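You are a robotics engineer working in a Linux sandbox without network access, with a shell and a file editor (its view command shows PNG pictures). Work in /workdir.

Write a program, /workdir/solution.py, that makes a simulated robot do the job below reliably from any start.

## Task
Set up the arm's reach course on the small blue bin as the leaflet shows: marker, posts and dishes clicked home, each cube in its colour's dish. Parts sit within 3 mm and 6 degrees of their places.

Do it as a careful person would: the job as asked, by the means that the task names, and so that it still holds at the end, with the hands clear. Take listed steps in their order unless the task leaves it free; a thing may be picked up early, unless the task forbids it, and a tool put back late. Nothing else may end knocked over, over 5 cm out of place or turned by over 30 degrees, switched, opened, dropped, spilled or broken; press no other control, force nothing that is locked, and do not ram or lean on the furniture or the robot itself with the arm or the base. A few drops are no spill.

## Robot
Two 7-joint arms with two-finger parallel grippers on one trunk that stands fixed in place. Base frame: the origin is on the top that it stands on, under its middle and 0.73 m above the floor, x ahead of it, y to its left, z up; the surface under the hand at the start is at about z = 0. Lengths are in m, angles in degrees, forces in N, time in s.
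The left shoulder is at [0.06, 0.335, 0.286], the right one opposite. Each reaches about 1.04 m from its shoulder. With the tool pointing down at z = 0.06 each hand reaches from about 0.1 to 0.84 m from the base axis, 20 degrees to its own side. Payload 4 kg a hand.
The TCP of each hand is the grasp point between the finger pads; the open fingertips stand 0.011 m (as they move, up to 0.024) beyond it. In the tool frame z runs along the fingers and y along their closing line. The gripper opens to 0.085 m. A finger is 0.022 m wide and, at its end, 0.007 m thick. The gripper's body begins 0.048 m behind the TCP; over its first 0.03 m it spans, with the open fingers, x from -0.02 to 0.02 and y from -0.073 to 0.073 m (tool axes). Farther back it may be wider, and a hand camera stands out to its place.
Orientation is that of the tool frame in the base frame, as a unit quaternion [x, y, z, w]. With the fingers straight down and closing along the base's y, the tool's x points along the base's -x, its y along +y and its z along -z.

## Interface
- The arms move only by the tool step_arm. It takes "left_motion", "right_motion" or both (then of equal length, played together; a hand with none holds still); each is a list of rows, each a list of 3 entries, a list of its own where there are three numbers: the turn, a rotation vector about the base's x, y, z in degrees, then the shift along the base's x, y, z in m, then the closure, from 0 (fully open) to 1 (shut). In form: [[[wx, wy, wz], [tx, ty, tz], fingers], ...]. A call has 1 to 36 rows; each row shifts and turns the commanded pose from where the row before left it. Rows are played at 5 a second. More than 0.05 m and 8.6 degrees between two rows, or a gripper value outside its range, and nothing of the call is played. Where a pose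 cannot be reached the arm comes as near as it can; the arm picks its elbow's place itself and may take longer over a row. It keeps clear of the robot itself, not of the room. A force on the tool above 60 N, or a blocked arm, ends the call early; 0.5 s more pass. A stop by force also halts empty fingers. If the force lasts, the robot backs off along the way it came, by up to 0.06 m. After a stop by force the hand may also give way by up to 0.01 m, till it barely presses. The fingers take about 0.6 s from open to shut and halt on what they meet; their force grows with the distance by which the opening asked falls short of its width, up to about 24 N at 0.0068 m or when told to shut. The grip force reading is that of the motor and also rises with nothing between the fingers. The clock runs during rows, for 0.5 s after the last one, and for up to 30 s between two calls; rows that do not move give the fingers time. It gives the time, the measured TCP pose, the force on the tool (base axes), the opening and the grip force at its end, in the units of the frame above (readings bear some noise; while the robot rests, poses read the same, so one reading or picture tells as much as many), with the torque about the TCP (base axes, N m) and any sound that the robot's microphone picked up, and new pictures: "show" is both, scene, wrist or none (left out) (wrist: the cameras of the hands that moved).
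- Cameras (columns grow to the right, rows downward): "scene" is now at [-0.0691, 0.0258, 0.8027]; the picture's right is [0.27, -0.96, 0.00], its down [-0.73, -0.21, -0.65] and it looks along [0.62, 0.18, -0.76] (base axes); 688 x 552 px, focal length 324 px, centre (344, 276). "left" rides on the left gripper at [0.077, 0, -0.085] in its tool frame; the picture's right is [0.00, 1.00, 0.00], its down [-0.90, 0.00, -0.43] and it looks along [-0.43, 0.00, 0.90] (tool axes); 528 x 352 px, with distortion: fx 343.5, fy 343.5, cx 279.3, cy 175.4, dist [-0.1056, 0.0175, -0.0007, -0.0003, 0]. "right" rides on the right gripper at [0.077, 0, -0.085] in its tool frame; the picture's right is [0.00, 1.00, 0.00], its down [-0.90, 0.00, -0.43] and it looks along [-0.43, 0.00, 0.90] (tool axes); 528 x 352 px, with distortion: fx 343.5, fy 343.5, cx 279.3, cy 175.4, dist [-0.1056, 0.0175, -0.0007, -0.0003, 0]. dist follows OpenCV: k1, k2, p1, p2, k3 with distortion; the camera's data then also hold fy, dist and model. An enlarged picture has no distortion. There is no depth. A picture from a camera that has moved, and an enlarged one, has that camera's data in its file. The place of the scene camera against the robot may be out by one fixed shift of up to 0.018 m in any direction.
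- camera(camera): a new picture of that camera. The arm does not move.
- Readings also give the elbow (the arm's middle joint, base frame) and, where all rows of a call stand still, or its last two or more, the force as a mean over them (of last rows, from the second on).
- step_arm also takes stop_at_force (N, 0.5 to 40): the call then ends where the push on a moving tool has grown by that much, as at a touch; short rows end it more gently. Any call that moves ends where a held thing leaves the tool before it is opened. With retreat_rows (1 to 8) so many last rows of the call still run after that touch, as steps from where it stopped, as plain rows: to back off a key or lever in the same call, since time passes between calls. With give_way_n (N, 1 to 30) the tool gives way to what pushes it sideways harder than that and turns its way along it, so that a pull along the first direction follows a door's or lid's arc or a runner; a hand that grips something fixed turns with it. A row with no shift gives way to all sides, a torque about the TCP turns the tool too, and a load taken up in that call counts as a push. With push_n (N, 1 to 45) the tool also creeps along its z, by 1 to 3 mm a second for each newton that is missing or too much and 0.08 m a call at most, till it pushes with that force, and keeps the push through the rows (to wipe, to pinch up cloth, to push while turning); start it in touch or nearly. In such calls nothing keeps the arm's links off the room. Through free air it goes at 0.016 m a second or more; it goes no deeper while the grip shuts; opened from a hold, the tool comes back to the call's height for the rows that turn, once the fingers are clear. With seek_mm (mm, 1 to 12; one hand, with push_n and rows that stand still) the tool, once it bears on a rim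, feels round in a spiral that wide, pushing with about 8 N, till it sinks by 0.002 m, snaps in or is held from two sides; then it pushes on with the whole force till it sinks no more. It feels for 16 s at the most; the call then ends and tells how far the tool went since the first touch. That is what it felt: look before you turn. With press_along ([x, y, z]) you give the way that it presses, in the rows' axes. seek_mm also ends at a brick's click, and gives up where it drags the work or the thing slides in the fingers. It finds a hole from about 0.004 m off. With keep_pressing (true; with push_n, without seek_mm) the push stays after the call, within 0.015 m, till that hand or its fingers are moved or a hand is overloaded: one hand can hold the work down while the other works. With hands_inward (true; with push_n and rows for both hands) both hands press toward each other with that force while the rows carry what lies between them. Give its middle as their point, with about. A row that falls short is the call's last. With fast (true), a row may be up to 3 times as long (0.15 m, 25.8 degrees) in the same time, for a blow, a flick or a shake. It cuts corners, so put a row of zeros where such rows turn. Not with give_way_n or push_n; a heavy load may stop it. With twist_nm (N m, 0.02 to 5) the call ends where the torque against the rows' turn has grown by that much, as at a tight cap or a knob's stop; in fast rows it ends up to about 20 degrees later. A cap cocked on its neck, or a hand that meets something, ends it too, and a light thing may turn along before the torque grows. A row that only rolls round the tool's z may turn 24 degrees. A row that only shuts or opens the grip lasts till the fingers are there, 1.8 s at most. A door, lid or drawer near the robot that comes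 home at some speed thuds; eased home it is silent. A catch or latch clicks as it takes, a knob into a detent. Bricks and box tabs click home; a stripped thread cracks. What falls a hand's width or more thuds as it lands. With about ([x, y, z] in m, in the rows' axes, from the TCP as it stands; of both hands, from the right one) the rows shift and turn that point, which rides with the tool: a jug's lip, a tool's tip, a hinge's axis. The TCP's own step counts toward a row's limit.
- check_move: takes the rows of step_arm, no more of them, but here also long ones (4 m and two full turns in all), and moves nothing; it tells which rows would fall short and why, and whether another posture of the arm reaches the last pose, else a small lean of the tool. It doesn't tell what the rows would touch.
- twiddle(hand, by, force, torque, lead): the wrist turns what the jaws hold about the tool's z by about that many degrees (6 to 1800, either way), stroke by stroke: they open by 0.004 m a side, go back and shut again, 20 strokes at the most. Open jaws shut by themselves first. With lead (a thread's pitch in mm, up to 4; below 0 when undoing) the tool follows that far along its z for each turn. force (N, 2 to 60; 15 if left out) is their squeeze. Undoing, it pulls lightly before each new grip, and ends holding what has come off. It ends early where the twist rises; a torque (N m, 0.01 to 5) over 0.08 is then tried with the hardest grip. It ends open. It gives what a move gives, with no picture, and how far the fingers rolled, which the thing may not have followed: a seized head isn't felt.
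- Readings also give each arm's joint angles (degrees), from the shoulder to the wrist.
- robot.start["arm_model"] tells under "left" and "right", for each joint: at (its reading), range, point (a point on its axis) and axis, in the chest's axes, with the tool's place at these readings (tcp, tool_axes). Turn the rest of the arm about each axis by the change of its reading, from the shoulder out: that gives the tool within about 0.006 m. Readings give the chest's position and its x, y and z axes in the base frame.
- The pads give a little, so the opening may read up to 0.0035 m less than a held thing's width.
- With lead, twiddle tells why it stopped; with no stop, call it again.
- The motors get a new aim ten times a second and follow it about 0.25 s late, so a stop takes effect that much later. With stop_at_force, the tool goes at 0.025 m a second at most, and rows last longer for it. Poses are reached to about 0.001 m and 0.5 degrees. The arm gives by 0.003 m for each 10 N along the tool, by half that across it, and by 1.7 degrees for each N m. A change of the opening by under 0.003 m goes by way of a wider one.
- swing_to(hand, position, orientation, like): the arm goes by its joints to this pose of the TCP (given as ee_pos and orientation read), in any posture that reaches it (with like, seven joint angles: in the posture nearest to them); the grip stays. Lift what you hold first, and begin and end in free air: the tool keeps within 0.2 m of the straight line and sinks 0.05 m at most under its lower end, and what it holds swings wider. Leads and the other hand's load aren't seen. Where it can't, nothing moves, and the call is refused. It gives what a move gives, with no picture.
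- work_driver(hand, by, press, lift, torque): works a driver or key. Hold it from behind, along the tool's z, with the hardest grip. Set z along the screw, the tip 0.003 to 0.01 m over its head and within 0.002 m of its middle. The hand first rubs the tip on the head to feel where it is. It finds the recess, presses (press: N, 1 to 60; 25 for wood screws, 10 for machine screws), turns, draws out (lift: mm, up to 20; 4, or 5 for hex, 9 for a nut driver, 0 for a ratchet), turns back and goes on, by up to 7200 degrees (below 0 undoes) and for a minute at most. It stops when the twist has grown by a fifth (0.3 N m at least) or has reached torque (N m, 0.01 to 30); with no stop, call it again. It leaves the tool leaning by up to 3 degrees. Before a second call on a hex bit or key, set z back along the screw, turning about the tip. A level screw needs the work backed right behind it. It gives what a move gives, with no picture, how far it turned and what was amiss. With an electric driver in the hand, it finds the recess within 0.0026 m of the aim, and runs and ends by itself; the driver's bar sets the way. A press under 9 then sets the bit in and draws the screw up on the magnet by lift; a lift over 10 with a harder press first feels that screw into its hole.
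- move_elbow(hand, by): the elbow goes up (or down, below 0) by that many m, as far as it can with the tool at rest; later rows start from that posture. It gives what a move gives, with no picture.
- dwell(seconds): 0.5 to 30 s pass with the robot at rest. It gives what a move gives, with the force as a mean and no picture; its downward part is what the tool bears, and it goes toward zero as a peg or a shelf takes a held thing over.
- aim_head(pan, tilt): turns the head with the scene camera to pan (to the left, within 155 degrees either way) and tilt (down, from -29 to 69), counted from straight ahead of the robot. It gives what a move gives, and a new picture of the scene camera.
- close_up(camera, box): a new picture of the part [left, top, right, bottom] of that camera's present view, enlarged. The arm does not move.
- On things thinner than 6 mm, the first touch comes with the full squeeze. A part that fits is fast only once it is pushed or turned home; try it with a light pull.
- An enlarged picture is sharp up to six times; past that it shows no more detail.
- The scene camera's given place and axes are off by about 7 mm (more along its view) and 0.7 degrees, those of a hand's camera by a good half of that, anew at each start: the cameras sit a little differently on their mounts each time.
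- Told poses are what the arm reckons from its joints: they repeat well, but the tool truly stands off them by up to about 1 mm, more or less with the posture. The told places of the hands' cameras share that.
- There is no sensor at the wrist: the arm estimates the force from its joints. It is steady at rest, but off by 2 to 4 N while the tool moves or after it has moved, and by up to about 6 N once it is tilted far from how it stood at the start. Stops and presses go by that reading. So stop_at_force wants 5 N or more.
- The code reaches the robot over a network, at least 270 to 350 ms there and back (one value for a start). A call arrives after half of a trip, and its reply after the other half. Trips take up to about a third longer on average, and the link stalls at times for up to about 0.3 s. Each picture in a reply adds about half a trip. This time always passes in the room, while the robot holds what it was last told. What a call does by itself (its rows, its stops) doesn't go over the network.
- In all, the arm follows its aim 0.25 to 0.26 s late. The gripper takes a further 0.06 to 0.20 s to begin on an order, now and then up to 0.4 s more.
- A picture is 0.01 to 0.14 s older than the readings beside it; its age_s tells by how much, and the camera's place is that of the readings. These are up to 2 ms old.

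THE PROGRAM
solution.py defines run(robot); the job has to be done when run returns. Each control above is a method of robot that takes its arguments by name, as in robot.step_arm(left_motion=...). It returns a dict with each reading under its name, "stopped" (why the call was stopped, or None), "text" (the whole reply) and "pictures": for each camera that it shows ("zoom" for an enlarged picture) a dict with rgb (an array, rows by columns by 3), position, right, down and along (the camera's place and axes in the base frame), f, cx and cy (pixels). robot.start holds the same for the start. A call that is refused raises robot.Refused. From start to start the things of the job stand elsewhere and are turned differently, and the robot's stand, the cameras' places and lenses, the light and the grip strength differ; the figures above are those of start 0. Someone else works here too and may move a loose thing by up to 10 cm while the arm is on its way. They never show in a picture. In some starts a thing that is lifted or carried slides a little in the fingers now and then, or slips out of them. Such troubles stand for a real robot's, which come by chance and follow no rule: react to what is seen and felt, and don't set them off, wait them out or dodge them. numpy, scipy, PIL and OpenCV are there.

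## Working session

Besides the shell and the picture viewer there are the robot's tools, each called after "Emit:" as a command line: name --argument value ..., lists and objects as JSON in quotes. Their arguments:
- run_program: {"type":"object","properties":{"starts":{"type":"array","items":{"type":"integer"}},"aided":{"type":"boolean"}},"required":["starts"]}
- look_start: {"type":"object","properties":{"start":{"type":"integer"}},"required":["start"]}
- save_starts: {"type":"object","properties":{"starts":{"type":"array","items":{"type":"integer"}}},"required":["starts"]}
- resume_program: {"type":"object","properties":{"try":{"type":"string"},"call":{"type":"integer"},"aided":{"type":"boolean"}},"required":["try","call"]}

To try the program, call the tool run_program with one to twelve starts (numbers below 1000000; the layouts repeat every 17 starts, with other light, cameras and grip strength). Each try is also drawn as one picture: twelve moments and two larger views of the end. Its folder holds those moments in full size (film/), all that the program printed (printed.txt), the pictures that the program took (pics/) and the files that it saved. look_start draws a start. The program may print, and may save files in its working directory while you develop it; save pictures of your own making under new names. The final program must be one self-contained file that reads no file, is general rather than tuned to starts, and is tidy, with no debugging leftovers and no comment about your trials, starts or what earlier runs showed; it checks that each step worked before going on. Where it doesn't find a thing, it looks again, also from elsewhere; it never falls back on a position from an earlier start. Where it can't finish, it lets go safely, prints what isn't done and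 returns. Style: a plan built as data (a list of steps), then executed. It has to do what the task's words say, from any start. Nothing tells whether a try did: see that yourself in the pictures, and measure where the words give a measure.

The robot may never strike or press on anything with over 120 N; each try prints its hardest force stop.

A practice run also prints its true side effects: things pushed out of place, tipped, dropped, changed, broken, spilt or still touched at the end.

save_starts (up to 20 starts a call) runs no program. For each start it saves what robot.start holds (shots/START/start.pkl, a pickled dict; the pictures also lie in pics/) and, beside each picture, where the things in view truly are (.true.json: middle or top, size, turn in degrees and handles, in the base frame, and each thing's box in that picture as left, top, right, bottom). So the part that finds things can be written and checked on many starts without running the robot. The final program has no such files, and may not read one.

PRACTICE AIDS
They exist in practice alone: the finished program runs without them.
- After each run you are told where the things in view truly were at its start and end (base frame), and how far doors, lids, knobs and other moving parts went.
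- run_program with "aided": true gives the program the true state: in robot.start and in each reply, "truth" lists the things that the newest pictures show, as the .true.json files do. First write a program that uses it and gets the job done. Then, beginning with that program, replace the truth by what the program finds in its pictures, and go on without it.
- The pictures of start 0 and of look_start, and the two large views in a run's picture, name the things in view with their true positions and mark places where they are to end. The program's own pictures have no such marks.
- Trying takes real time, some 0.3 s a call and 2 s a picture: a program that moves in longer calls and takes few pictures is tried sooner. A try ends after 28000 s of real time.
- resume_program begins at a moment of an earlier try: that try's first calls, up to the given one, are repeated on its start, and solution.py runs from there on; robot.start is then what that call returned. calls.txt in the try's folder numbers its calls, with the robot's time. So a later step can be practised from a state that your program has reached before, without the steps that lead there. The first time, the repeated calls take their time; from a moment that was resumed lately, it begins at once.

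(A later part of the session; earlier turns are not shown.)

```bash
cd /workdir && ls && wc -l src/*.py && cat src/10_head.py
```

```text
pics
runs
shots
solution.py
src
src_v1
src_v2
src_v3
src_v4
start0
tools
view
   375 src/10_head.py
   493 src/20_see.py
   403 src/30_plan.py
   146 src/40_move.py
   546 src/50_job.py
   147 src/90_dev.py
  2110 total
"""Sets up the reach course on the small blue bin.

The job is a list of steps (build_plan) that Job carries out. Every part is found by fitting its shape
to the hand camera's pictures, and is checked after the grip, over its place and after the release.
Poses are 4 x 4 matrices in the base frame; a part's own frame has its origin in the middle of its
lower end and z along its axis. Lengths are in m.
"""
import itertools
from collections import namedtuple

import cv2
import numpy as np
from scipy.optimize import least_squares
from scipy.sparse.csgraph import dijkstra
from scipy.spatial import Delaunay
from scipy.spatial.distance import cdist
from scipy.spatial.transform import Rotation

# The leaflet's course: (column, row) of each hole, counted from the plate's middle by a reader who has
# the yellow stripe nearest. Columns grow to the right, rows away from the stripe.
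MARKER_HOLE = (1, -2)
POST_HOLES = {"yellow": (-1, -1), "green": (1, 0), "orange": (-1, 1), "pink": (0, 2)}
TOLERANCE, TURN_TOLERANCE = 0.003, 6

# The kit's measures.
PITCH = np.array([0.045, 0.046])
HOLES = np.array([[i * PITCH[0], j * PITCH[1], 0] for i in range(-1, 2) for j in range(-2, 3)])
PLATE_TOP, RIM_TOP, LID_FLOOR, HOLDER_TOP = 0.133, 0.128, 0.117, 0.018
BIN_HALF, PLATE_HALF, STRIPE_ROW = (0.111, 0.165), (0.066, 0.121), -0.111
PEG, PIN, DISH_FLOOR, DISH_TOP, CUBE = 0.012, 0.010, 0.0175, 0.024, 0.031
POST_BODY = {"yellow": 0.028, "green": 0.042, "orange": 0.056, "pink": 0.070}
LEAFLET_HALF, LEAFLET_DEPTH, LEAFLET_TOP, LEAFLET_LEAN = 0.21, 0.195, 0.268, np.radians(27)

# Colours: hue and its tolerance (degrees), and the saturations at which a pixel begins to count,
# counts in full, and is too strong to count.
Colour = namedtuple("Colour", "hue tolerance faint full strong")
PLASTIC = {"yellow": Colour(50, 15, 0.25, 0.50, 2), "green": Colour(135, 32, 0.18, 0.38, 2),
           "orange": Colour(23, 14, 0.42, 0.60, 2), "pink": Colour(325, 30, 0.15, 0.32, 2)}
PAPER = {"yellow": Colour(49, 22, 0.10, 0.24, 0.68), "green": Colour(130, 40, 0.06, 0.15, 0.52),
         "orange": Colour(25, 16, 0.12, 0.26, 0.68), "pink": Colour(330, 32, 0.08, 0.20, 2)}
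WOOD, BLUE, WHITE = Colour(30, 16, 0.12, 0.24, 0.58), Colour(203, 20, 0.35, 0.55, 2), None

# The hand, in the tool frame.
FULL_OPENING, FINGER_HALF = 0.0853, 0.011
CAMERA_PLACE = np.array([0.077, 0, -0.085])
CAMERA_AXES = np.array([[0, 1, 0], [-0.9025, 0, -0.4307], [-0.4307, 0, 0.9025]]).T
TOOL_DOWN = np.diag([-1.0, 1.0, -1.0])
UP = np.array([0.0, 0.0, 1.0])
RANDOM = np.random.default_rng(0)

# The way to and from a part, how far the fingers open to let it go, and the tool's greatest lean (degrees).
LIFT, BACK, LET_GO, STEEPEST = 0.025, 0.075, 0.011, 70

# Square grips: how much wider than the part the fingers open, and how much higher than usual they take it.
# Rough grips, which only serve to fetch a part out of a corner, open by more.
Style = namedtuple("Style", "spare higher")
STYLES = (Style(0.016, 0), Style(0.009, 0.004))
ROUGH_SPARES = (0.012, 0.022, 0.032, 0.070)

# The tilts (degrees) at which a part that has fallen can lie on the level.
LYING = {"marker": (90, 47, 180), "post": (90,), "dish": (42, 180, 90), "cube": ()}

# Forces (N) that feel for a seat, that find a peg's hole, that click a part home and that overcome a stiff catch.
FEEL, PROBE, CLICK, STIFF = 6, 11, 17, 27

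# Where a part is tried around its aim while it meets the rim of its seat: a honeycomb, from the middle outward.
NUDGES = sorted((0.0015 * np.array([i + j / 2, 0.866 * j]) for i in range(-2, 3) for j in range(-2, 3) if abs(i + j) <= 2),
                key=lambda nudge: np.hypot(nudge[0], 1.1 * nudge[1]))

# Scores of a sighting: enough to follow a known part, to take it for found, and to stop looking for it.
FOLLOWED, FOUND, SURE = 0.30, 0.42, 0.60


class Setback(Exception):
    """An attempt that did not work out and may be tried again."""


# ---------------------------------------------------------------- geometry

def unit(vector):
    vector = np.asarray(vector, float)
    return vector / np.maximum(np.linalg.norm(vector, axis=-1, keepdims=True), 1e-12)


def wrap(angle):
    return (angle + np.pi) % (2 * np.pi) - np.pi


def ramp(value, low, high):
    return np.clip((value - low) / (high - low), 0, 1)


def make_pose(rotation=np.eye(3), place=(0, 0, 0)):
    rotation, place = np.asarray(rotation, float), np.asarray(place, float)
    pose = np.zeros(np.broadcast_shapes(rotation.shape[:-2], place.shape[:-1]) + (4, 4))
    pose[..., :3, :3], pose[..., :3, 3], pose[..., 3, 3] = rotation, place, 1
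    return pose


def turn(axis, angle):
    """Rotation matrices about 'x', 'y' or 'z' for angles (radians) of any shape."""
    angle = np.asarray(angle, float)
    vectors = angle.reshape(-1, 1) * np.eye(3)["xyz".index(axis)]
    return Rotation.from_rotvec(vectors).as_matrix().reshape(angle.shape + (3, 3))


def level_pose(x, y, z, yaw):
    return make_pose(turn("z", yaw), np.stack(np.broadcast_arrays(x, y, z), -1))


def yaw_of(pose):
    return np.arctan2(pose[..., 1, 0], pose[..., 0, 0])


def tilt_of(pose):
    return np.degrees(np.arccos(np.clip(pose[..., 2, 2], -1, 1)))


def shifted(pose, by):
    return make_pose(pose[..., :3, :3], pose[..., :3, 3] + by)


def to_world(pose, points):
    """Points of a frame in the base frame; several poses give one set of points each."""
    place = pose[..., :3, 3] if pose.ndim == 2 else pose[..., None, :3, 3]
    return np.asarray(points) @ pose[..., :3, :3].swapaxes(-1, -2) + place


def to_local(pose, points):
    return (np.asarray(points) - pose[:3, 3]) @ pose[:3, :3]


def beyond(*excesses):
    """The signed distance from a shape, given how far points lie past its faces in square directions."""
    return np.sqrt(sum(np.maximum(excess, 0) ** 2 for excess in excesses)) + np.minimum(np.maximum.reduce(excesses), 0)


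class Round:
    """Cylinders (bottom, top, radius) on one axis. The second is the body, with rings drawn on its top."""

    def __init__(self, *cylinders, rings=()):
        self.cylinders, self.rings = cylinders, rings
        self.low, self.high, self.radius = cylinders[min(1, len(cylinders) - 1)]
        self.middle = np.array([0, 0, (self.low + self.high) / 2])
        self.height = cylinders[-1][1]
        self.spins = np.radians(np.arange(0, 360, 15))

    def distance(self, points):
        radial = np.hypot(points[..., 0], points[..., 1])
        return np.minimum.reduce([beyond(radial - radius, np.abs(points[..., 2] - (low + high) / 2) - (high - low) / 2)
                                  for low, high, radius in self.cylinders])

    def edges(self, eye):
        """Points on the edges as seen from eye, the edges' directions, and which belong to the body."""
        found = []
        circles = [(z, radius, index == 1) for index, (low, high, radius) in enumerate(self.cylinders)
                   for z in (low, high) if index == 1 or z in (0, self.height)]
        for z, radius, body in circles + [(self.high, radius, True) for radius in self.rings]:
            for angle in np.linspace(0, 2 * np.pi, int(10 + 1300 * radius), endpoint=False):
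                cos, sin = np.cos(angle), np.sin(angle)
                found.append((radius * cos, radius * sin, z, -sin, cos, 0, body))
        for index, (low, high, radius) in enumerate(self.cylinders):
            if np.hypot(*eye[:2]) > radius:
                half = np.arccos(radius / np.hypot(*eye[:2]))
                for angle in np.arctan2(eye[1], eye[0]) + np.array([-half, half]):
                    found += [(radius * np.cos(angle), radius * np.sin(angle), z, 0, 0, 1, index == 1)
                              for z in np.arange(low + 0.0015, high - 0.001, 0.0025)]
        found = np.array(found)
        return found[:, :3], found[:, 3:6], found[:, 6] > 0


class Block:
    """A box that stands on its origin."""

    def __init__(self, half_x, half_y, height):
        self.half = np.array([half_x, half_y, height / 2])
        self.low, self.high, self.radius, self.height = 0.0, height, half_x, height
        self.middle = np.array([0, 0, height / 2])
        self.spins = np.radians(np.arange(0, 360, 90))

    def distance(self, points):
        return beyond(*(np.abs(points[..., k] - self.middle[k]) - self.half[k] for k in range(3)))

    def edges(self, eye):
        points, directions = [], []
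        for axis in range(3):
            for signs in itertools.product((-1, 1), repeat=2):
                for along in np.linspace(-0.75, 0.75, int(5 + 120 * self.half[axis])):
                    points.append(np.insert(np.array(signs, float), axis, along) * self.half + self.middle)
                    directions.append(np.eye(3)[axis])
        return np.array(points), np.array(directions), np.ones(len(points), bool)


class Balls:
    def __init__(self, centres, radii):
        self.centres, self.radii = centres, radii

    def distance(self, points):
        return (cdist(points.reshape(-1, 3), self.centres) - self.radii).min(1).reshape(points.shape[:-1])


class Tub:
    """The bin: rounded, narrower below, with a rim round its lid and a latch at each end."""

    @staticmethod
    def distance(points):
        x, y, z = np.abs(points[..., 0]), np.abs(points[..., 1]), points[..., 2]
        outside = beyond(x - BIN_HALF[0] + 0.035, y - BIN_HALF[1] + 0.035) - 0.035
        return np.minimum.reduce([beyond(outside + 0.004 + 0.014 * ramp(z, 0.1, 0), z - LID_FLOOR),
                                  beyond(np.abs(outside + 0.01) - 0.01, np.abs(z - RIM_TOP + 0.012) - 0.012),
                                  beyond(x - 0.04, y - BIN_HALF[1] - 0.012, np.abs(z - 0.105) - 0.012)])


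class Easel:
    """The leaflet on its stand: x along its lower edge, y from that edge to the back."""

    @staticmethod
    def distance(points):
        x, y, z = np.moveaxis(points, -1, 0)
        face = z * np.sin(LEAFLET_LEAN) - y * np.cos(LEAFLET_LEAN)
        return np.maximum.reduce([face, np.abs(x) - LEAFLET_HALF, y - LEAFLET_DEPTH, z - LEAFLET_TOP])

    @staticmethod
    def on_sheet(spots):
        across, up = np.moveaxis(np.asarray(spots, float), -1, 0)
        return np.stack([across, up * np.sin(LEAFLET_LEAN), up * np.cos(LEAFLET_LEAN)], -1)


class Part:
    """A thing on the table. A part of the course also knows what carries it, and where."""

    def __init__(self, name, kind, shape, colour, base=None, seat=(0, 0, 0)):
        self.name, self.kind, self.shape, self.colour = name, kind, shape, colour
        self.base, self.seat = base, np.array(seat, float)
        self.width = CUBE if kind == "cube" else 2 * shape.radius
        self.pegged = kind in ("marker", "post")
        self.entry = {"dish": PIN, "cube": DISH_TOP - DISH_FLOOR}.get(kind, PEG)
        self.pose = None
        self.score = 0.0
        self.last_place = None
        self.ruled_out = []
        self.failed_picks = []
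        self.propped = False
        self.seated = False
        self.home = False

    @property
    def middle(self):
        return to_world(self.pose, self.shape.middle)

    @property
    def strayed(self):
        """Whether the part has ever been lost, so that it may lie any way up."""
        return self.last_place is not None

    def overlaps(self, other):
        return self.shape.distance(to_local(self.pose, other.middle)) < 0.5 * other.shape.radius

    def lose(self, last_pose, still_in_the_way=False):
        """Notes that the part has to be looked for. Its last pose may stay as something to keep clear of."""
        self.last_place = to_world(last_pose, self.shape.middle)
        self.pose = last_pose if still_in_the_way else None
        self.score, self.seated, self.home = 0.0, False, False


def build_kit():
    """The course's parts by name, in the order of the leaflet's steps, the low ones first."""
    peg = (0, PEG, 0.005)
    marker = Round(peg, (PEG, 0.030, 0.016), rings=(0.0112, 0.0051))
    dish = Round((0, 0.014, 0.011), (0.014, DISH_TOP, 0.0265), rings=(0.0235,))
    cube = Block(0.015, 0.015, CUBE)
    posts, dishes, cubes = [], [], []
    for colour, hole in POST_HOLES.items():
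        top = PEG + POST_BODY[colour]
        post = Round(peg, (PEG, top, 0.0075), (top, top + PIN, 0.004))
        posts.append(Part(f"{colour} post", "post", post, PLASTIC[colour], None, (*PITCH * hole, -PEG)))
        dishes.append(Part(f"{colour} dish", "dish", dish, PLASTIC[colour], posts[-1], (0, 0, top)))
        cubes.append(Part(f"{colour} cube", "cube", cube, PAPER[colour], dishes[-1], (0, 0, DISH_FLOOR)))
    first = Part("start marker", "marker", marker, WHITE, None, (*PITCH * MARKER_HOLE, -PEG))
    return {part.name: part for part in [first] + posts + dishes + cubes}


# Margin is the least gap that the hand keeps; the fingertips may come that near a floor without cost.
Obstacle = namedtuple("Obstacle", "shape pose margin floor")
TABLE = Obstacle(Block(3, 3, 0.5), make_pose(place=(0, 0, -0.5)), 0.001, True)
LOW_AIR = Obstacle(Block(3, 3, 0.555), make_pose(place=(0, 0, -0.5)), 0, False)
UNSEEN = Obstacle(Block(3, 3, 0.5 + LEAFLET_TOP), make_pose(place=(0, 0, -0.5)), 0, False)
STAND = [Obstacle(Block(0.095, 0.035, 0.125), make_pose(place=(-0.03, 0, 0)), 0.005, False),
         Obstacle(Block(0.055, 0.055, 0.07), np.eye(4), 0.003, False),
         Obstacle(Block(0.03, 0.018, 0.68), make_pose(turn("y", -0.19), (0, 0, 0.1)), 0.010, False),
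         Obstacle(Block(0.09, 0.09, 0.22), make_pose(place=(-0.10, 0, 0.70)), 0.015, False)]


class World:
    """What is known of the room."""

    def __init__(self, parts):
        self.parts = parts
        self.plate = None
        self.leaflet = None
        self.holder = Part("post holder", "holder", Block(0.024, 0.140, HOLDER_TOP), WOOD)
        self.arm_bases = []
        self.idle_arm = None
        self.stay_high = True
        self.table_spots = []

    def move_plate(self, pose):
        """Takes a new pose of the plate; what sits on it goes along."""
        for part in self.parts.values():
            if part.seated:
                part.pose = pose @ np.linalg.inv(self.plate) @ part.pose
        self.plate = pose

    def goal(self, part):
        """The part's place as the leaflet has it."""
        return (self.plate if part.base is None else self.goal(part.base)) @ make_pose(place=part.seat)

    def landing(self, part):
        """The part's place on what carries it, as that stands now."""
        base = self.plate if part.base is None else part.base.pose
        return make_pose(self.plate[:3, :3], to_world(base, part.seat))

    def offset(self, part):
        """How far the part is from its place: the shift of its middle, and its turn in degrees."""
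        error = np.linalg.inv(self.goal(part)) @ part.pose
        twist = abs(np.degrees(wrap(4 * yaw_of(error))) / 4) * (part.kind == "cube")
        return np.linalg.norm(to_world(error, part.shape.middle) - part.shape.middle), np.hypot(tilt_of(error), twist)

    def fixtures(self, without=None):
        """The obstacles that stay where they are: the robot's stand, the bin, the leaflet and the course so far."""
        found = STAND + self.arm_bases
        if self.leaflet is not None:
            found.append(Obstacle(Easel, self.leaflet, 0.008, False))
        if self.plate is not None:
            foot = shifted(self.plate, -UP * self.plate[2, 3])
            found.append(Obstacle(Block(*PLATE_HALF, self.plate[2, 3]), foot, 0.001, True))
            found.append(Obstacle(Tub, foot, 0.001, False))
        for part in [self.holder] + [part for part in self.parts.values() if part.home]:
            if part.pose is not None and part is not without:
                carries = part is self.holder or (without is not None and part is without.base)
                found.append(Obstacle(part.shape, part.pose, 0.001 if carries else 0.002, carries))
        return found

    def things(self, without=None):
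        """The fixtures and the loose parts."""
        return self.fixtures(without) + [Obstacle(part.shape, part.pose, 0.002, False) for part in self.parts.values()
                                         if part.pose is not None and not part.home and part is not without]

    def obstacles(self, without=None):
        """All that the working arm has to keep clear of."""
        return [UNSEEN if self.stay_high else TABLE, self.idle_arm] + self.things(without)

    def floor(self, points):
        """The height of what lies under the points."""
        points = np.asarray(points, float)
        height = np.zeros(points.shape[:-1])
        tiers = [(self.holder.pose, self.holder.shape.half[:2], HOLDER_TOP),
                 (self.plate, BIN_HALF, LID_FLOOR), (self.plate, PLATE_HALF, PLATE_TOP)]
        for pose, half, top in tiers:
            if pose is not None:
                height = np.where((np.abs(to_local(pose, points)[..., :2]) < half).all(-1), top, height)
        return height


def gap(obstacles, points):
    return np.minimum.reduce([item.shape.distance(to_local(item.pose, points)) for item in obstacles])


def hidden(obstacles, points, eye, depth=0.001):
    """Whether an obstacle stands between each of the points and the eye."""
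    steps = np.concatenate([np.arange(0.0005, 0.03, 0.004), np.arange(0.03, 0.35, 0.009)])
    steps = np.minimum(steps, np.linalg.norm(eye - points, axis=-1)[..., None])
    lines = points[..., None, :] + steps[..., None] * unit(eye - points)[..., None, :]
    return (gap(obstacles, lines) < -depth).any(-1)
```

```bash
cd /workdir && cat src/50_job.py
```

```text
# ---------------------------------------------------------------- the job

class Job:
    """Carries out the steps of the plan."""

    def __init__(self, robot):
        self.world = World(build_kit())
        self.hands = Hands(robot, self.world)
        self.way_back = None

    # Getting to know the table

    def find_bin(self):
        """Finds the plate with the head camera, parking the arms where they are in the way."""
        hands = self.hands
        aims = [None] + [(pan, tilt) for tilt in (50, 66) for pan in (15, 55, -25, -65)]
        for parked, tries in ((hands.arms[1], aims[:1]), (hands.arms[0], aims)):
            hands.select(parked)
            hands.park()
            for aim in tries:
                reply = hands.call("aim_head", pan=aim[0], tilt=aim[1]) if aim else hands.call("camera", camera="scene")
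                self.world.plate = self.plate_in_scene(View(reply["pictures"]["scene"]))
                if self.world.plate is not None:
                    hands.select(hands.arms[0])
                    return
        raise Setback("the peg plate was not found")

    def plate_in_scene(self, view):
        blue = blur(np.float32(likeness(view.hsv, BLUE)), 0.08 * view.focal)
        for pixel in peaks(blue, 0.15 * view.focal, 0.08, 4):
            near = view.on_level(pixel, PLATE_TOP)
            half = np.minimum(np.array([0.30, 0.24]) * view.scale(near), view.size / 2)
            middle = np.clip(pixel, half, view.size - half)
            if np.hypot(*near[:2]) < 1.2:
                box = [int(edge) for edge in (*middle - half, *middle + half)]
                zoom = self.hands.call("close_up", camera="scene", box=box)["pictures"]["zoom"]
                plate = find_plate(View(zoom, cast=view.cast), near)
                if plate is not None:
                    return plate
        return None

    def find_leaflet(self):
        """Finds the leaflet's stand, the one tall thing near the bin. Till then the hand stays above its height."""
        world = self.world
        self.use(min(self.hands.arms, key=lambda arm: np.linalg.norm(arm.shoulder - world.plate[:3, 3])), False)
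        spread = np.array([[x, y, 0] for x in (-0.2, -0.1, 0, 0.1, 0.2) for y in (-0.08, 0, 0.08)])
        best_pose, best_score = None, 1.2
        for tried, bearing in enumerate(np.radians([0, 25, -25, 90, -90, 180])):
            if best_score > 2 or (best_pose is not None and tried >= 3):
                break
            frame = world.plate @ make_pose(turn("z", bearing)) @ make_pose(place=(0, 0.38, -0.02))
            view = self.hands.look_at(frame[:3, 3], 0.48, to_world(frame, spread), facing=unit(UP - frame[:3, 1]))
            pose, score = (None, 0) if view is None else find_leaflet(view)
            if score > best_score:
                best_pose, best_score = pose, score
        world.leaflet, world.stay_high = best_pose, False

    def use(self, arm, calibrated=True):
        """Changes to an arm. Its camera is measured against the plate's holes before its first work."""
        if arm is not self.hands.arm:
            self.hands.park()
            self.hands.select(arm)
        if calibrated and not arm.calibrated:
            self.calibrate()

    def calibrate(self):
        sightings, tools = [], []
        for distance in (0.36, 0.27, 0.22, 0.30, 0.24, 0.28, 0.33):
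            view = self.view_plate(distance, tools)
            tools.append(self.hands.tool)
            holes, pixels = match_holes(view, self.world.plate)
            if len(holes) >= 6:
                sightings.append((view, holes, pixels))
            if len(sightings) >= 4:
                plate, mount, misfit = adjust(sightings, self.world.plate, with_mount=True)
                if misfit < 0.6:
                    self.hands.arm.mount, self.hands.arm.calibrated = mount, True
                    self.world.move_plate(plate)
                    return
                sightings.pop(0)
        raise Setback("the hand camera could not be measured against the plate")

    def view_plate(self, distance, earlier=()):
        """Takes a view of the whole plate and finds the plate in it anew."""
        plate = self.world.plate
        points = to_world(plate, np.concatenate([HOLES, [[x, STRIPE_ROW, 0] for x in (-0.05, 0, 0.05)]]) + 0.003 * UP)
        view = self.hands.look_at(plate[:3, 3], distance, points, earlier=earlier)
        if view is None:
            raise Setback("the hand camera cannot be brought over the plate")
        found = find_plate(view, plate[:3, 3]) if distance > 0.3 else None
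        if found is not None:
            self.world.move_plate(found)
        return view

    def check_plate(self, view):
        """Brings the plate's pose up to date from the holes in a view. The fewer they are, the less it may change."""
        holes, pixels = match_holes(view, self.world.plate)
        if len(holes) < 2:
            return False
        plate, _, misfit = adjust([(view, holes, pixels)], self.world.plate)
        change = np.linalg.norm(to_world(plate, holes) - to_world(self.world.plate, holes), axis=1).mean()
        if misfit > 1 or change > 0.002 * len(holes):
            return False
        self.world.move_plate(plate)
        return True

    def find_parts(self):
        world = self.world
        self.use(self.hands.arm)
        self.search([world.holder, *world.parts.values()], world.plate[:3, 3], 0.38, 10)
        corners = [(x * 0.08, y * 0.14, 0) for x in (-1, 1) for y in (-1, 1)]
        world.table_spots += [*to_world(world.plate, corners), *(arm.shoulder for arm in self.hands.arms)]

    def search(self, wanted, centre, spread, views):
        """Looks around a centre, each time where most is still unseen, till the wanted parts are found."""
        world, hands = self.world, self.hands
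        cells = table_cells(world) + 0.012 * UP
        weights = np.exp(-(np.linalg.norm((cells - centre)[:, :2], axis=1) / spread) ** 2)
        weights *= gap(world.fixtures(), cells) > 0.005
        if len(wanted) > 1:
            weights *= cells[:, 2] < LID_FLOOR
        neighbours = ramp(cdist(cells, cells), 0.17, 0.08)
        for _ in range(3 * views):
            if views == 0 or all(part.score > SURE for part in wanted):
                break
            best = (neighbours @ weights).argmax()
            near = np.linalg.norm(cells - cells[best], axis=1) < 0.3
            view = hands.look_at(cells[best], 0.38, cells[near], weights[near])
            weights *= 1 - 0.5 * neighbours[best]
            if view is not None:
                views -= 1
                self.notice(view)
                shown = (view.shows(view.project(cells), 15) & (np.linalg.norm(cells - view.eye, axis=1) < 0.6)
                         & ~hidden(world.fixtures(), cells, view.eye))
                weights[shown] *= 0.04

    def notice(self, view, target=None):
        """Brings the loose parts up to date with a view. Where two claim one spot, the better fit has it."""
        world = self.world
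        loose = [part for part in (world.holder, *world.parts.values()) if not part.home]
        for part in loose:
            if part.score > 0 and np.linalg.norm(part.middle - view.eye) < 0.55:
                self.track(view, part, 0.55 if part is target else 0.85)
            if part.score < (0.9 if target is None else SURE) and not part.seated:
                seen, propped = spot(view, world, part, world.fixtures(without=part))
                if seen.score > max(part.score + 0.03, FOUND):
                    part.pose, part.score, part.propped = seen.pose, seen.score, propped
        placed = sorted((part for part in world.parts.values() if part.pose is not None),
                        key=lambda part: part.score + part.seated)
        for worse, better in itertools.combinations(placed, 2):
            if worse.pose is not None and not worse.seated and (worse.overlaps(better) or better.overlaps(worse)):
                worse.pose, worse.score = None, 0.0
        world.table_spots += [part.middle for part in placed if part.score > SURE]

    def track(self, view, part, plain):
        """Measures a known part anew. It counts as gone if it isn't there though that share of it is in plain view."""
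        obstacles = self.world.things(without=part)
        share = visible_share(view, part, part.pose, obstacles)
        if share < plain - 0.15:
            return
        seen = seated_fit(view, self.world, part, obstacles) if part.seated else follow(view, part, obstacles)
        if seen.score > FOLLOWED:
            part.pose, part.score = seen.pose, max(part.score, seen.score * seen.alone, FOLLOWED)
        elif share > plain:
            part.lose(part.pose, still_in_the_way=part.score > SURE)

    def locate(self, part):
        """Looks for a part whose pose isn't known: first where it was last, then farther around."""
        if part.score == 0 and part.strayed:
            self.search([part], part.last_place, 0.15, 3)
        for arm in sorted(self.hands.arms, key=lambda arm: arm is not self.hands.arm):
            if part.score == 0:
                self.use(arm)
                self.search([part], self.world.plate[:3, 3], 0.45, 10)
        if part.score == 0:
            part.ruled_out.clear()
            part.last_place = part.last_place if part.strayed else self.world.plate[:3, 3]
            raise Setback(f"the {part.name} was not found")

    # Putting a part in its place

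    def install(self, part):
        """Puts a part in its place, if what carries it is there. One that ends well off the middle is set right."""
        if part.home or not (part.base is None or part.base.home):
            return
        for allowed in (0.55 * TOLERANCE, 0.8 * TOLERANCE, TOLERANCE):
            self.take(part)
            self.seat(part)
            if self.check(part, self.hands.look(), allowed):
                return
        raise Setback(f"the {part.name} is not home")

    def take(self, part):
        """Gets the part into a grip that fits its place, setting it down on the way where that is needed."""
        for _ in range(4):
            move = self.fetch(part)
            if move.place is None:
                return
            self.set_down(part, move)
        raise Setback(f"the {part.name} could not be taken so that it fits")

    def choose_move(self, part):
        """The best way to take the part. It has a place only where the part first has to be set down elsewhere."""
        move = self.onward_move(part, part.pose, part.propped)
        move = move or self.clearing_move(part, square_picks) or self.clearing_move(part, rough_picks)
        if move is None:
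            if part.score < SURE:
                part.ruled_out.append(part.middle)
            for other in [other for other in self.world.parts.values() if other.pose is not None and not other.seated]:
                if other is part or other.score < 0.85:
                    other.lose(other.pose)
            raise Setback(f"the {part.name} cannot be reached")
        return move

    def onward_move(self, part, pose, propped=False):
        """The move that takes an upright part from a pose to its place, or sets another more upright; or None."""
        world, picks = self.world, self.picks(square_picks, part, pose)
        if tilt_of(pose) < 10 and not propped:
            move = direct_move(picks, world, part)
            return move and move._replace(place=None)
        moves = side_moves(picks, world, part, set_down_rotations(part, tilt_of(pose) - 25))
        return next((move for move in moves[:6] if can_carry(move, world, part)), None)

    def clearing_move(self, part, finder):
        """A move that sets the part down elsewhere as it is, if possible where it can be taken onward; or None."""
        moves = side_moves(self.picks(finder, part, part.pose), self.world, part, [part.pose[:3, :3]])
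        first = None
        for move in (move for move in moves[:24:2] if can_carry(move, self.world, part)):
            if self.onward_move(part, move.place @ move.grip):
                return move
            first = first or move
        return first

    def picks(self, finder, part, pose):
        """The finder's ways to take a part with either arm; changing arms counts against a way."""
        hands, picks = self.hands, []
        for arm in hands.arms:
            extra = 0 if arm is hands.arm else 1.5 if arm.calibrated else 2.5
            hands.mind(arm, parked=arm is not hands.arm)
            picks += [pick._replace(cost=pick.cost + extra)
                      for pick in finder(arm, self.world, part, hands.joints(arm), pose)]
        hands.mind(hands.arm)
        return sorted(picks, key=lambda pick: pick.cost)

    def fetch(self, part):
        """Grips the part, looking at it on the way since it may have been moved."""
        hands, world = self.hands, self.world
        for _ in range(5):
            self.locate(part)
            move = self.choose_move(part)
            self.use(move.arm)
            hands.set_opening(part.width + move.spare)
            hands.travel(approach(move.pick)[-1])
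            move = self.aim(part, move, 0.015)
            if move is None:
                continue
            part.failed_picks.append(move.pick)
            hands.reach(approach(move.pick)[2], touch=8)
            move = self.aim(part, move, 0.006)
            if move is None:
                part.failed_picks.pop()
                hands.glide(shifted(hands.tool, -BACK * hands.tool[:3, 2]))
                continue
            hands.reach(move.pick, touch=8)
            self.grasp(part, move)
            part.failed_picks.clear()
            return move
        raise Setback(f"the {part.name} was not where it had been seen")

    def grasp(self, part, move):
        """Shuts the fingers. A grip that is to take the part to its place has to have its very width."""
        hands = self.hands
        hands.set_opening(0)
        if hands.opening < 0.004 or (move.place is None and not -0.005 < hands.opening - part.width < 0.004):
            part.lose(part.pose, still_in_the_way=True)
            raise Setback(f"the fingers missed the {part.name}")
        hands.held, hands.grip = part, np.linalg.inv(hands.tool) @ move.pick @ move.grip
        hands.grip[1, 3] = move.grip[1, 3] + np.median(hands.arm.grip_middles)
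        self.way_back = move._replace(place=hands.tool, grip=hands.grip)
        if move.place is None:
            self.note_grip(part)

    def aim(self, part, move, limit):
        """Looks at the part and corrects the move; None if the part is off by more than limit or hemmed in."""
        before = part.pose
        self.notice(self.hands.look(), part)
        if part.score == 0:
            part.ruled_out.append(to_world(before, part.shape.middle))
            return None
        change = part.pose @ np.linalg.inv(before)
        pick = change @ move.pick
        if np.linalg.norm(pick[:3, 3] - move.pick[:3, 3]) > limit or np.trace(change[:3, :3]) < 2.9:
            return None
        cost = serving_costs(move.arm, self.world, part, pick[None], move.grip[None], move.spare, 0.002)[0][0]
        return move._replace(pick=pick) if cost < np.inf else None

    def note_grip(self, part):
        """Measures where the part sits in the fingers before it is lifted, and makes sure of its colour."""
        hands = self.hands
        seen = held_fit(hands.look(), part, hands.tool @ hands.grip, (0.003, 0.001, 0, 0, 0, 0))
        if seen.tint < 0.3:
            hands.held = None
            part.ruled_out.append(part.middle)
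            part.lose(part.pose)
            raise Setback(f"what the fingers took is not the {part.name}")
        if seen.score > 0.5:
            hands.grip = np.linalg.inv(hands.tool) @ seen.pose
            hands.arm.grip_middles.append(hands.grip[1, 3])
            hands.grip[1, 3] = np.median(hands.arm.grip_middles)

    def slide(self, part):
        """How far the part has slid down in the fingers since they took it."""
        hands = self.hands
        pose = hands.tool @ hands.grip
        seen = held_fit(hands.look(), part, pose, (0, 0.001, 0.004, 0, 10 * (part.kind == "dish"), 0))
        if tilt_of(np.linalg.inv(pose) @ seen.pose) > 8 or seen.score < 0.2:
            raise Setback(f"the {part.name} has turned in the fingers")
        return np.clip((pose - seen.pose)[2, 3], 0, 0.01) * (seen.score > FOUND)

    def set_down(self, part, move):
        """Carries the held part to the move's place on the table and leaves it there."""
        hands = self.hands
        hands.withdraw()
        hands.travel(approach(move.place)[-1])
        if not hands.glide(approach(move.place)[2], shifted(move.place, 0.008 * UP), touch=6):
            hands.push(move.place, FEEL, depth=0.004)
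        self.release(part, move.place @ move.grip)

    def release(self, part, pose):
        hands = self.hands
        part.pose, part.score, part.propped, hands.held = pose, FOLLOWED, False, None
        hands.set_opening(max(part.width, hands.opening) + LET_GO)
        hands.withdraw()

    def seat(self, part):
        """Takes the held part to its place, puts it in, moves it to the middle of its play and lets go."""
        hands = self.hands
        if not part.seated:
            hands.withdraw()
            self.put_in(part, self.line_up(part))
        place = self.tool_for(part, self.world.goal(part), hands.tool)
        if np.hypot(*(place - hands.tool)[:2, 3]) > 0.001 or np.abs(place - hands.tool)[:3, :3].max() > 0.03:
            hands.glide(shifted(place, (hands.tool - place)[2, 3] * UP), touch=8, pace=0.002)
            hands.push(hands.tool, FEEL if part.kind == "cube" else CLICK)
        self.release(part, hands.tool @ hands.grip)

    def tool_for(self, part, pose, like):
        """The tool pose nearest to like that has the held part at a pose."""
        tools = spun(part, pose) @ np.linalg.inv(self.hands.grip)
        best = tools[np.einsum("nij,ij->n", tools[:, :3, :3], like[:3, :3]).argmax()]
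        if isinstance(part.shape, Round):
            spin = yaw_of(like[:3, :3] @ best[:3, :3].T)
            best = pose @ make_pose(turn("z", spin)) @ np.linalg.inv(pose) @ best
        return best

    def line_up(self, part):
        """Brings the held part just over its place. Gives the tool's pose for the part at home."""
        hands, world = self.hands, self.world
        for _ in range(3):
            held = Move(0, hands.arm, hands.tool, hands.grip, LET_GO, None)
            moves = place_options(held, world, part, spun(part, world.landing(part)))
            if not moves:
                break
            hands.travel(approach(moves[0].place)[-1])
            view = hands.look()
            if not self.check_plate(view):
                self.check_plate(self.view_plate(0.36))
                continue
            if part.base is not None:
                self.measure(part.base, view, Obstacle(part.shape, hands.tool @ hands.grip, 0, False), least=0.8)
            place = self.realign(part, moves[0].place)
            if place is None:
                continue
            hands.reach(approach(place)[2], shifted(place, (part.entry + 0.010) * UP), touch=8)
            self.check_plate(hands.look())
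            place = self.realign(part, place)
            if place is not None:
                return place
            hands.withdraw()
        raise Setback(f"the {part.name} cannot be lined up with its place")

    def realign(self, part, place):
        """Corrects the place by what is now known of the course; None if it is out of reach from here."""
        hands, world = self.hands, self.world
        if hands.opening < part.width - 0.004:
            raise Setback(f"the {part.name} has slid to its thin end")
        corrected = self.tool_for(part, world.landing(part), place)
        cost = serving_costs(hands.arm, world, part, corrected[None], hands.grip[None], LET_GO, 0.0015)[0][0]
        return corrected if cost < np.inf and np.hypot(*(corrected - place)[:2, 3]) < 0.02 else None

    def put_in(self, part, place):
        """Lowers the part into its seat and clicks it home. While it meets the rim, it is lifted and tried anew."""
        hands = self.hands
        sideways = np.array([np.cross(place[:3, 1], UP), place[:3, 1]]) * (1, 1, 0)
        rim, entered = part.entry, part.entry - 0.003
        for tried, nudge in enumerate(NUDGES):
            aim = shifted(place, nudge @ sideways)
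            over = shifted(aim, (rim + 0.004) * UP)
            hands.glide(shifted(hands.tool, max((over - hands.tool)[2, 3], 0) * UP), over, touch=12)
            hands.push(aim, FEEL if not part.pegged else PROBE if tried else CLICK)
            height = (hands.tool - aim)[2, 3]
            rim = max(rim, height)
            if not part.seated and (height < entered or height - self.slide(part) < entered):
                self.press_home(part, aim)
            if part.seated:
                hands.grip = np.linalg.inv(shifted(aim, (hands.tool - aim)[2, 3] * UP)) @ place @ hands.grip
                return
            place = self.aim_anew(part, place)
        raise Setback(f"the {part.name} does not go into its seat")

    def aim_anew(self, part, place):
        """Corrects the place while the part rests on the rim. The bin may have moved, and a dish in the fingers."""
        hands, view = self.hands, self.hands.look()
        self.check_plate(view)
        landing, pose = self.world.landing(part), hands.tool @ hands.grip
        if part.kind == "dish":
            resting = shifted(pose, ((landing - pose)[2, 3] + part.entry) * UP)
            seen = held_fit(view, part, resting, (0.004, 0.001, 0, 0, 3, 0))
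            if seen.score > SURE:
                hands.grip = np.linalg.inv(hands.tool) @ shifted(pose, (seen.pose - pose)[:3, 3] * (1, 1, 0))
        return self.tool_for(part, landing, place)

    def press_home(self, part, place):
        """Presses a part that has entered its seat till it is heard to click. A cube just lies there."""
        hands = self.hands
        part.seated = part.kind == "cube"
        for force in (CLICK, STIFF):
            if not part.seated:
                hands.push(place, force)
        if not part.seated and part.pegged and (hands.tool - place)[2, 3] < 0:
            self.grip_higher(part)
            hands.push(place, STIFF)
            if not part.seated:
                raise Setback(f"the {part.name} does not click")

    def grip_higher(self, part):
        """Takes a new grip on a part that stands in its hole, since the fingertips have met the plate."""
        hands = self.hands
        hands.set_opening(part.width + LET_GO)
        hands.glide(shifted(hands.tool, 0.006 * UP))
        hands.set_opening(0)

    def measure(self, part, view, *covers, least=FOUND):
        """Measures a part at its place; tells whether the view shows it there."""
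        obstacles = self.world.things(without=part) + list(covers)
        if visible_share(view, part, self.world.landing(part), obstacles) < 0.4:
            return False
        seen = seated_fit(view, self.world, part, obstacles)
        if seen.score < least:
            return False
        part.pose, part.score = seen.pose, seen.score
        return True

    def sits(self, part, view, allowed=TOLERANCE):
        return (part.seated and self.measure(part, view, least=SURE if part.kind == "cube" else FOUND)
                and (np.array(self.world.offset(part)) < (allowed, TURN_TOLERANCE)).all())

    def check(self, part, view=None, allowed=TOLERANCE):
        """Looks whether the part sits in its place: in the view given, and if need be from other sides."""
        hands, tools = self.hands, []
        part.score = 0.0
        while len(tools) < (3 if part.score == 0 else 2):
            if view is None:
                middle = to_world(self.world.goal(part), part.shape.middle)
                view = hands.look_at(middle, 0.22, (middle + 0.02 * UP)[None], earlier=tools)
            tools.append(hands.tool)
            if view is not None:
                self.check_plate(view)
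                if self.sits(part, view, allowed):
                    part.home = True
                    return True
            view = None
        part.home = False
        if part.score == 0:
            part.lose(part.pose, still_in_the_way=True)
        elif part.kind == "cube" and tilt_of(part.pose) > TURN_TOLERANCE / 2:
            part.seated = False
        return False

    def recover(self):
        """After a setback: sets down what is held, opens the fingers and gets clear."""
        hands, part = self.hands, self.hands.held
        if part is not None and part.seated:
            self.release(part, hands.tool @ hands.grip)
        elif part is not None:
            hands.withdraw()
            part.pose = hands.tool @ hands.grip
            held = Move(0, hands.arm, hands.tool, hands.grip, LET_GO, None)
            self.set_down(part, (side_moves([held], self.world, part, set_down_rotations(part)) + [self.way_back])[0])
        elif hands.tool[2, 3] < 0.25:
            hands.set_opening(hands.opening + LET_GO)
            hands.withdraw()

    # Finishing

    def inspect(self):
        """Looks over the course. A part that isn't seen in its place gets a closer look, and so does its base."""
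        world = self.world
        placed = [part for part in world.parts.values() if part.home]
        view = self.view_plate(0.31)
        self.check_plate(view)
        for part in placed:
            if not any(other.base is part for other in placed) and not self.sits(part, view):
                while part is not None and not self.check(part) and not part.seated:
                    part = part.base

    def park(self):
        self.hands.park()


Step = namedtuple("Step", "title action arguments tries essential")


def build_plan(parts):
    plan = [Step("find the bin", Job.find_bin, (), 2, True),
            Step("find the leaflet's stand", Job.find_leaflet, (), 2, True),
            Step("find the parts", Job.find_parts, (), 2, True)]
    building = [Step(f"put in the {part.name}", Job.install, (part,), 5, False) for part in parts.values()]
    mending = [step._replace(tries=2) for step in building]
    return (plan + building + [Step("inspect the course", Job.inspect, (), 2, False)] + mending
            + [Step("take the hand away", Job.park, (), 2, False)])


def execute(job, step):
    """Carries out a step, recovering after each setback. Tells whether it worked."""
    for _ in range(step.tries):
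        try:
            step.action(job, *step.arguments)
            return True
        except Exception as trouble:
            print(f"{step.title}: {trouble}")
        try:
            job.recover()
        except Exception as trouble:
            print(f"getting clear: {trouble}")
    return False


def run(robot):
    job = Job(robot)
    for step in build_plan(job.world.parts):
        if not execute(job, step) and step.essential:
            break
    missing = [part.name for part in job.world.parts.values() if not part.home]
    print("Not done: " + ", ".join(missing) if missing else "The course is set up.")
```

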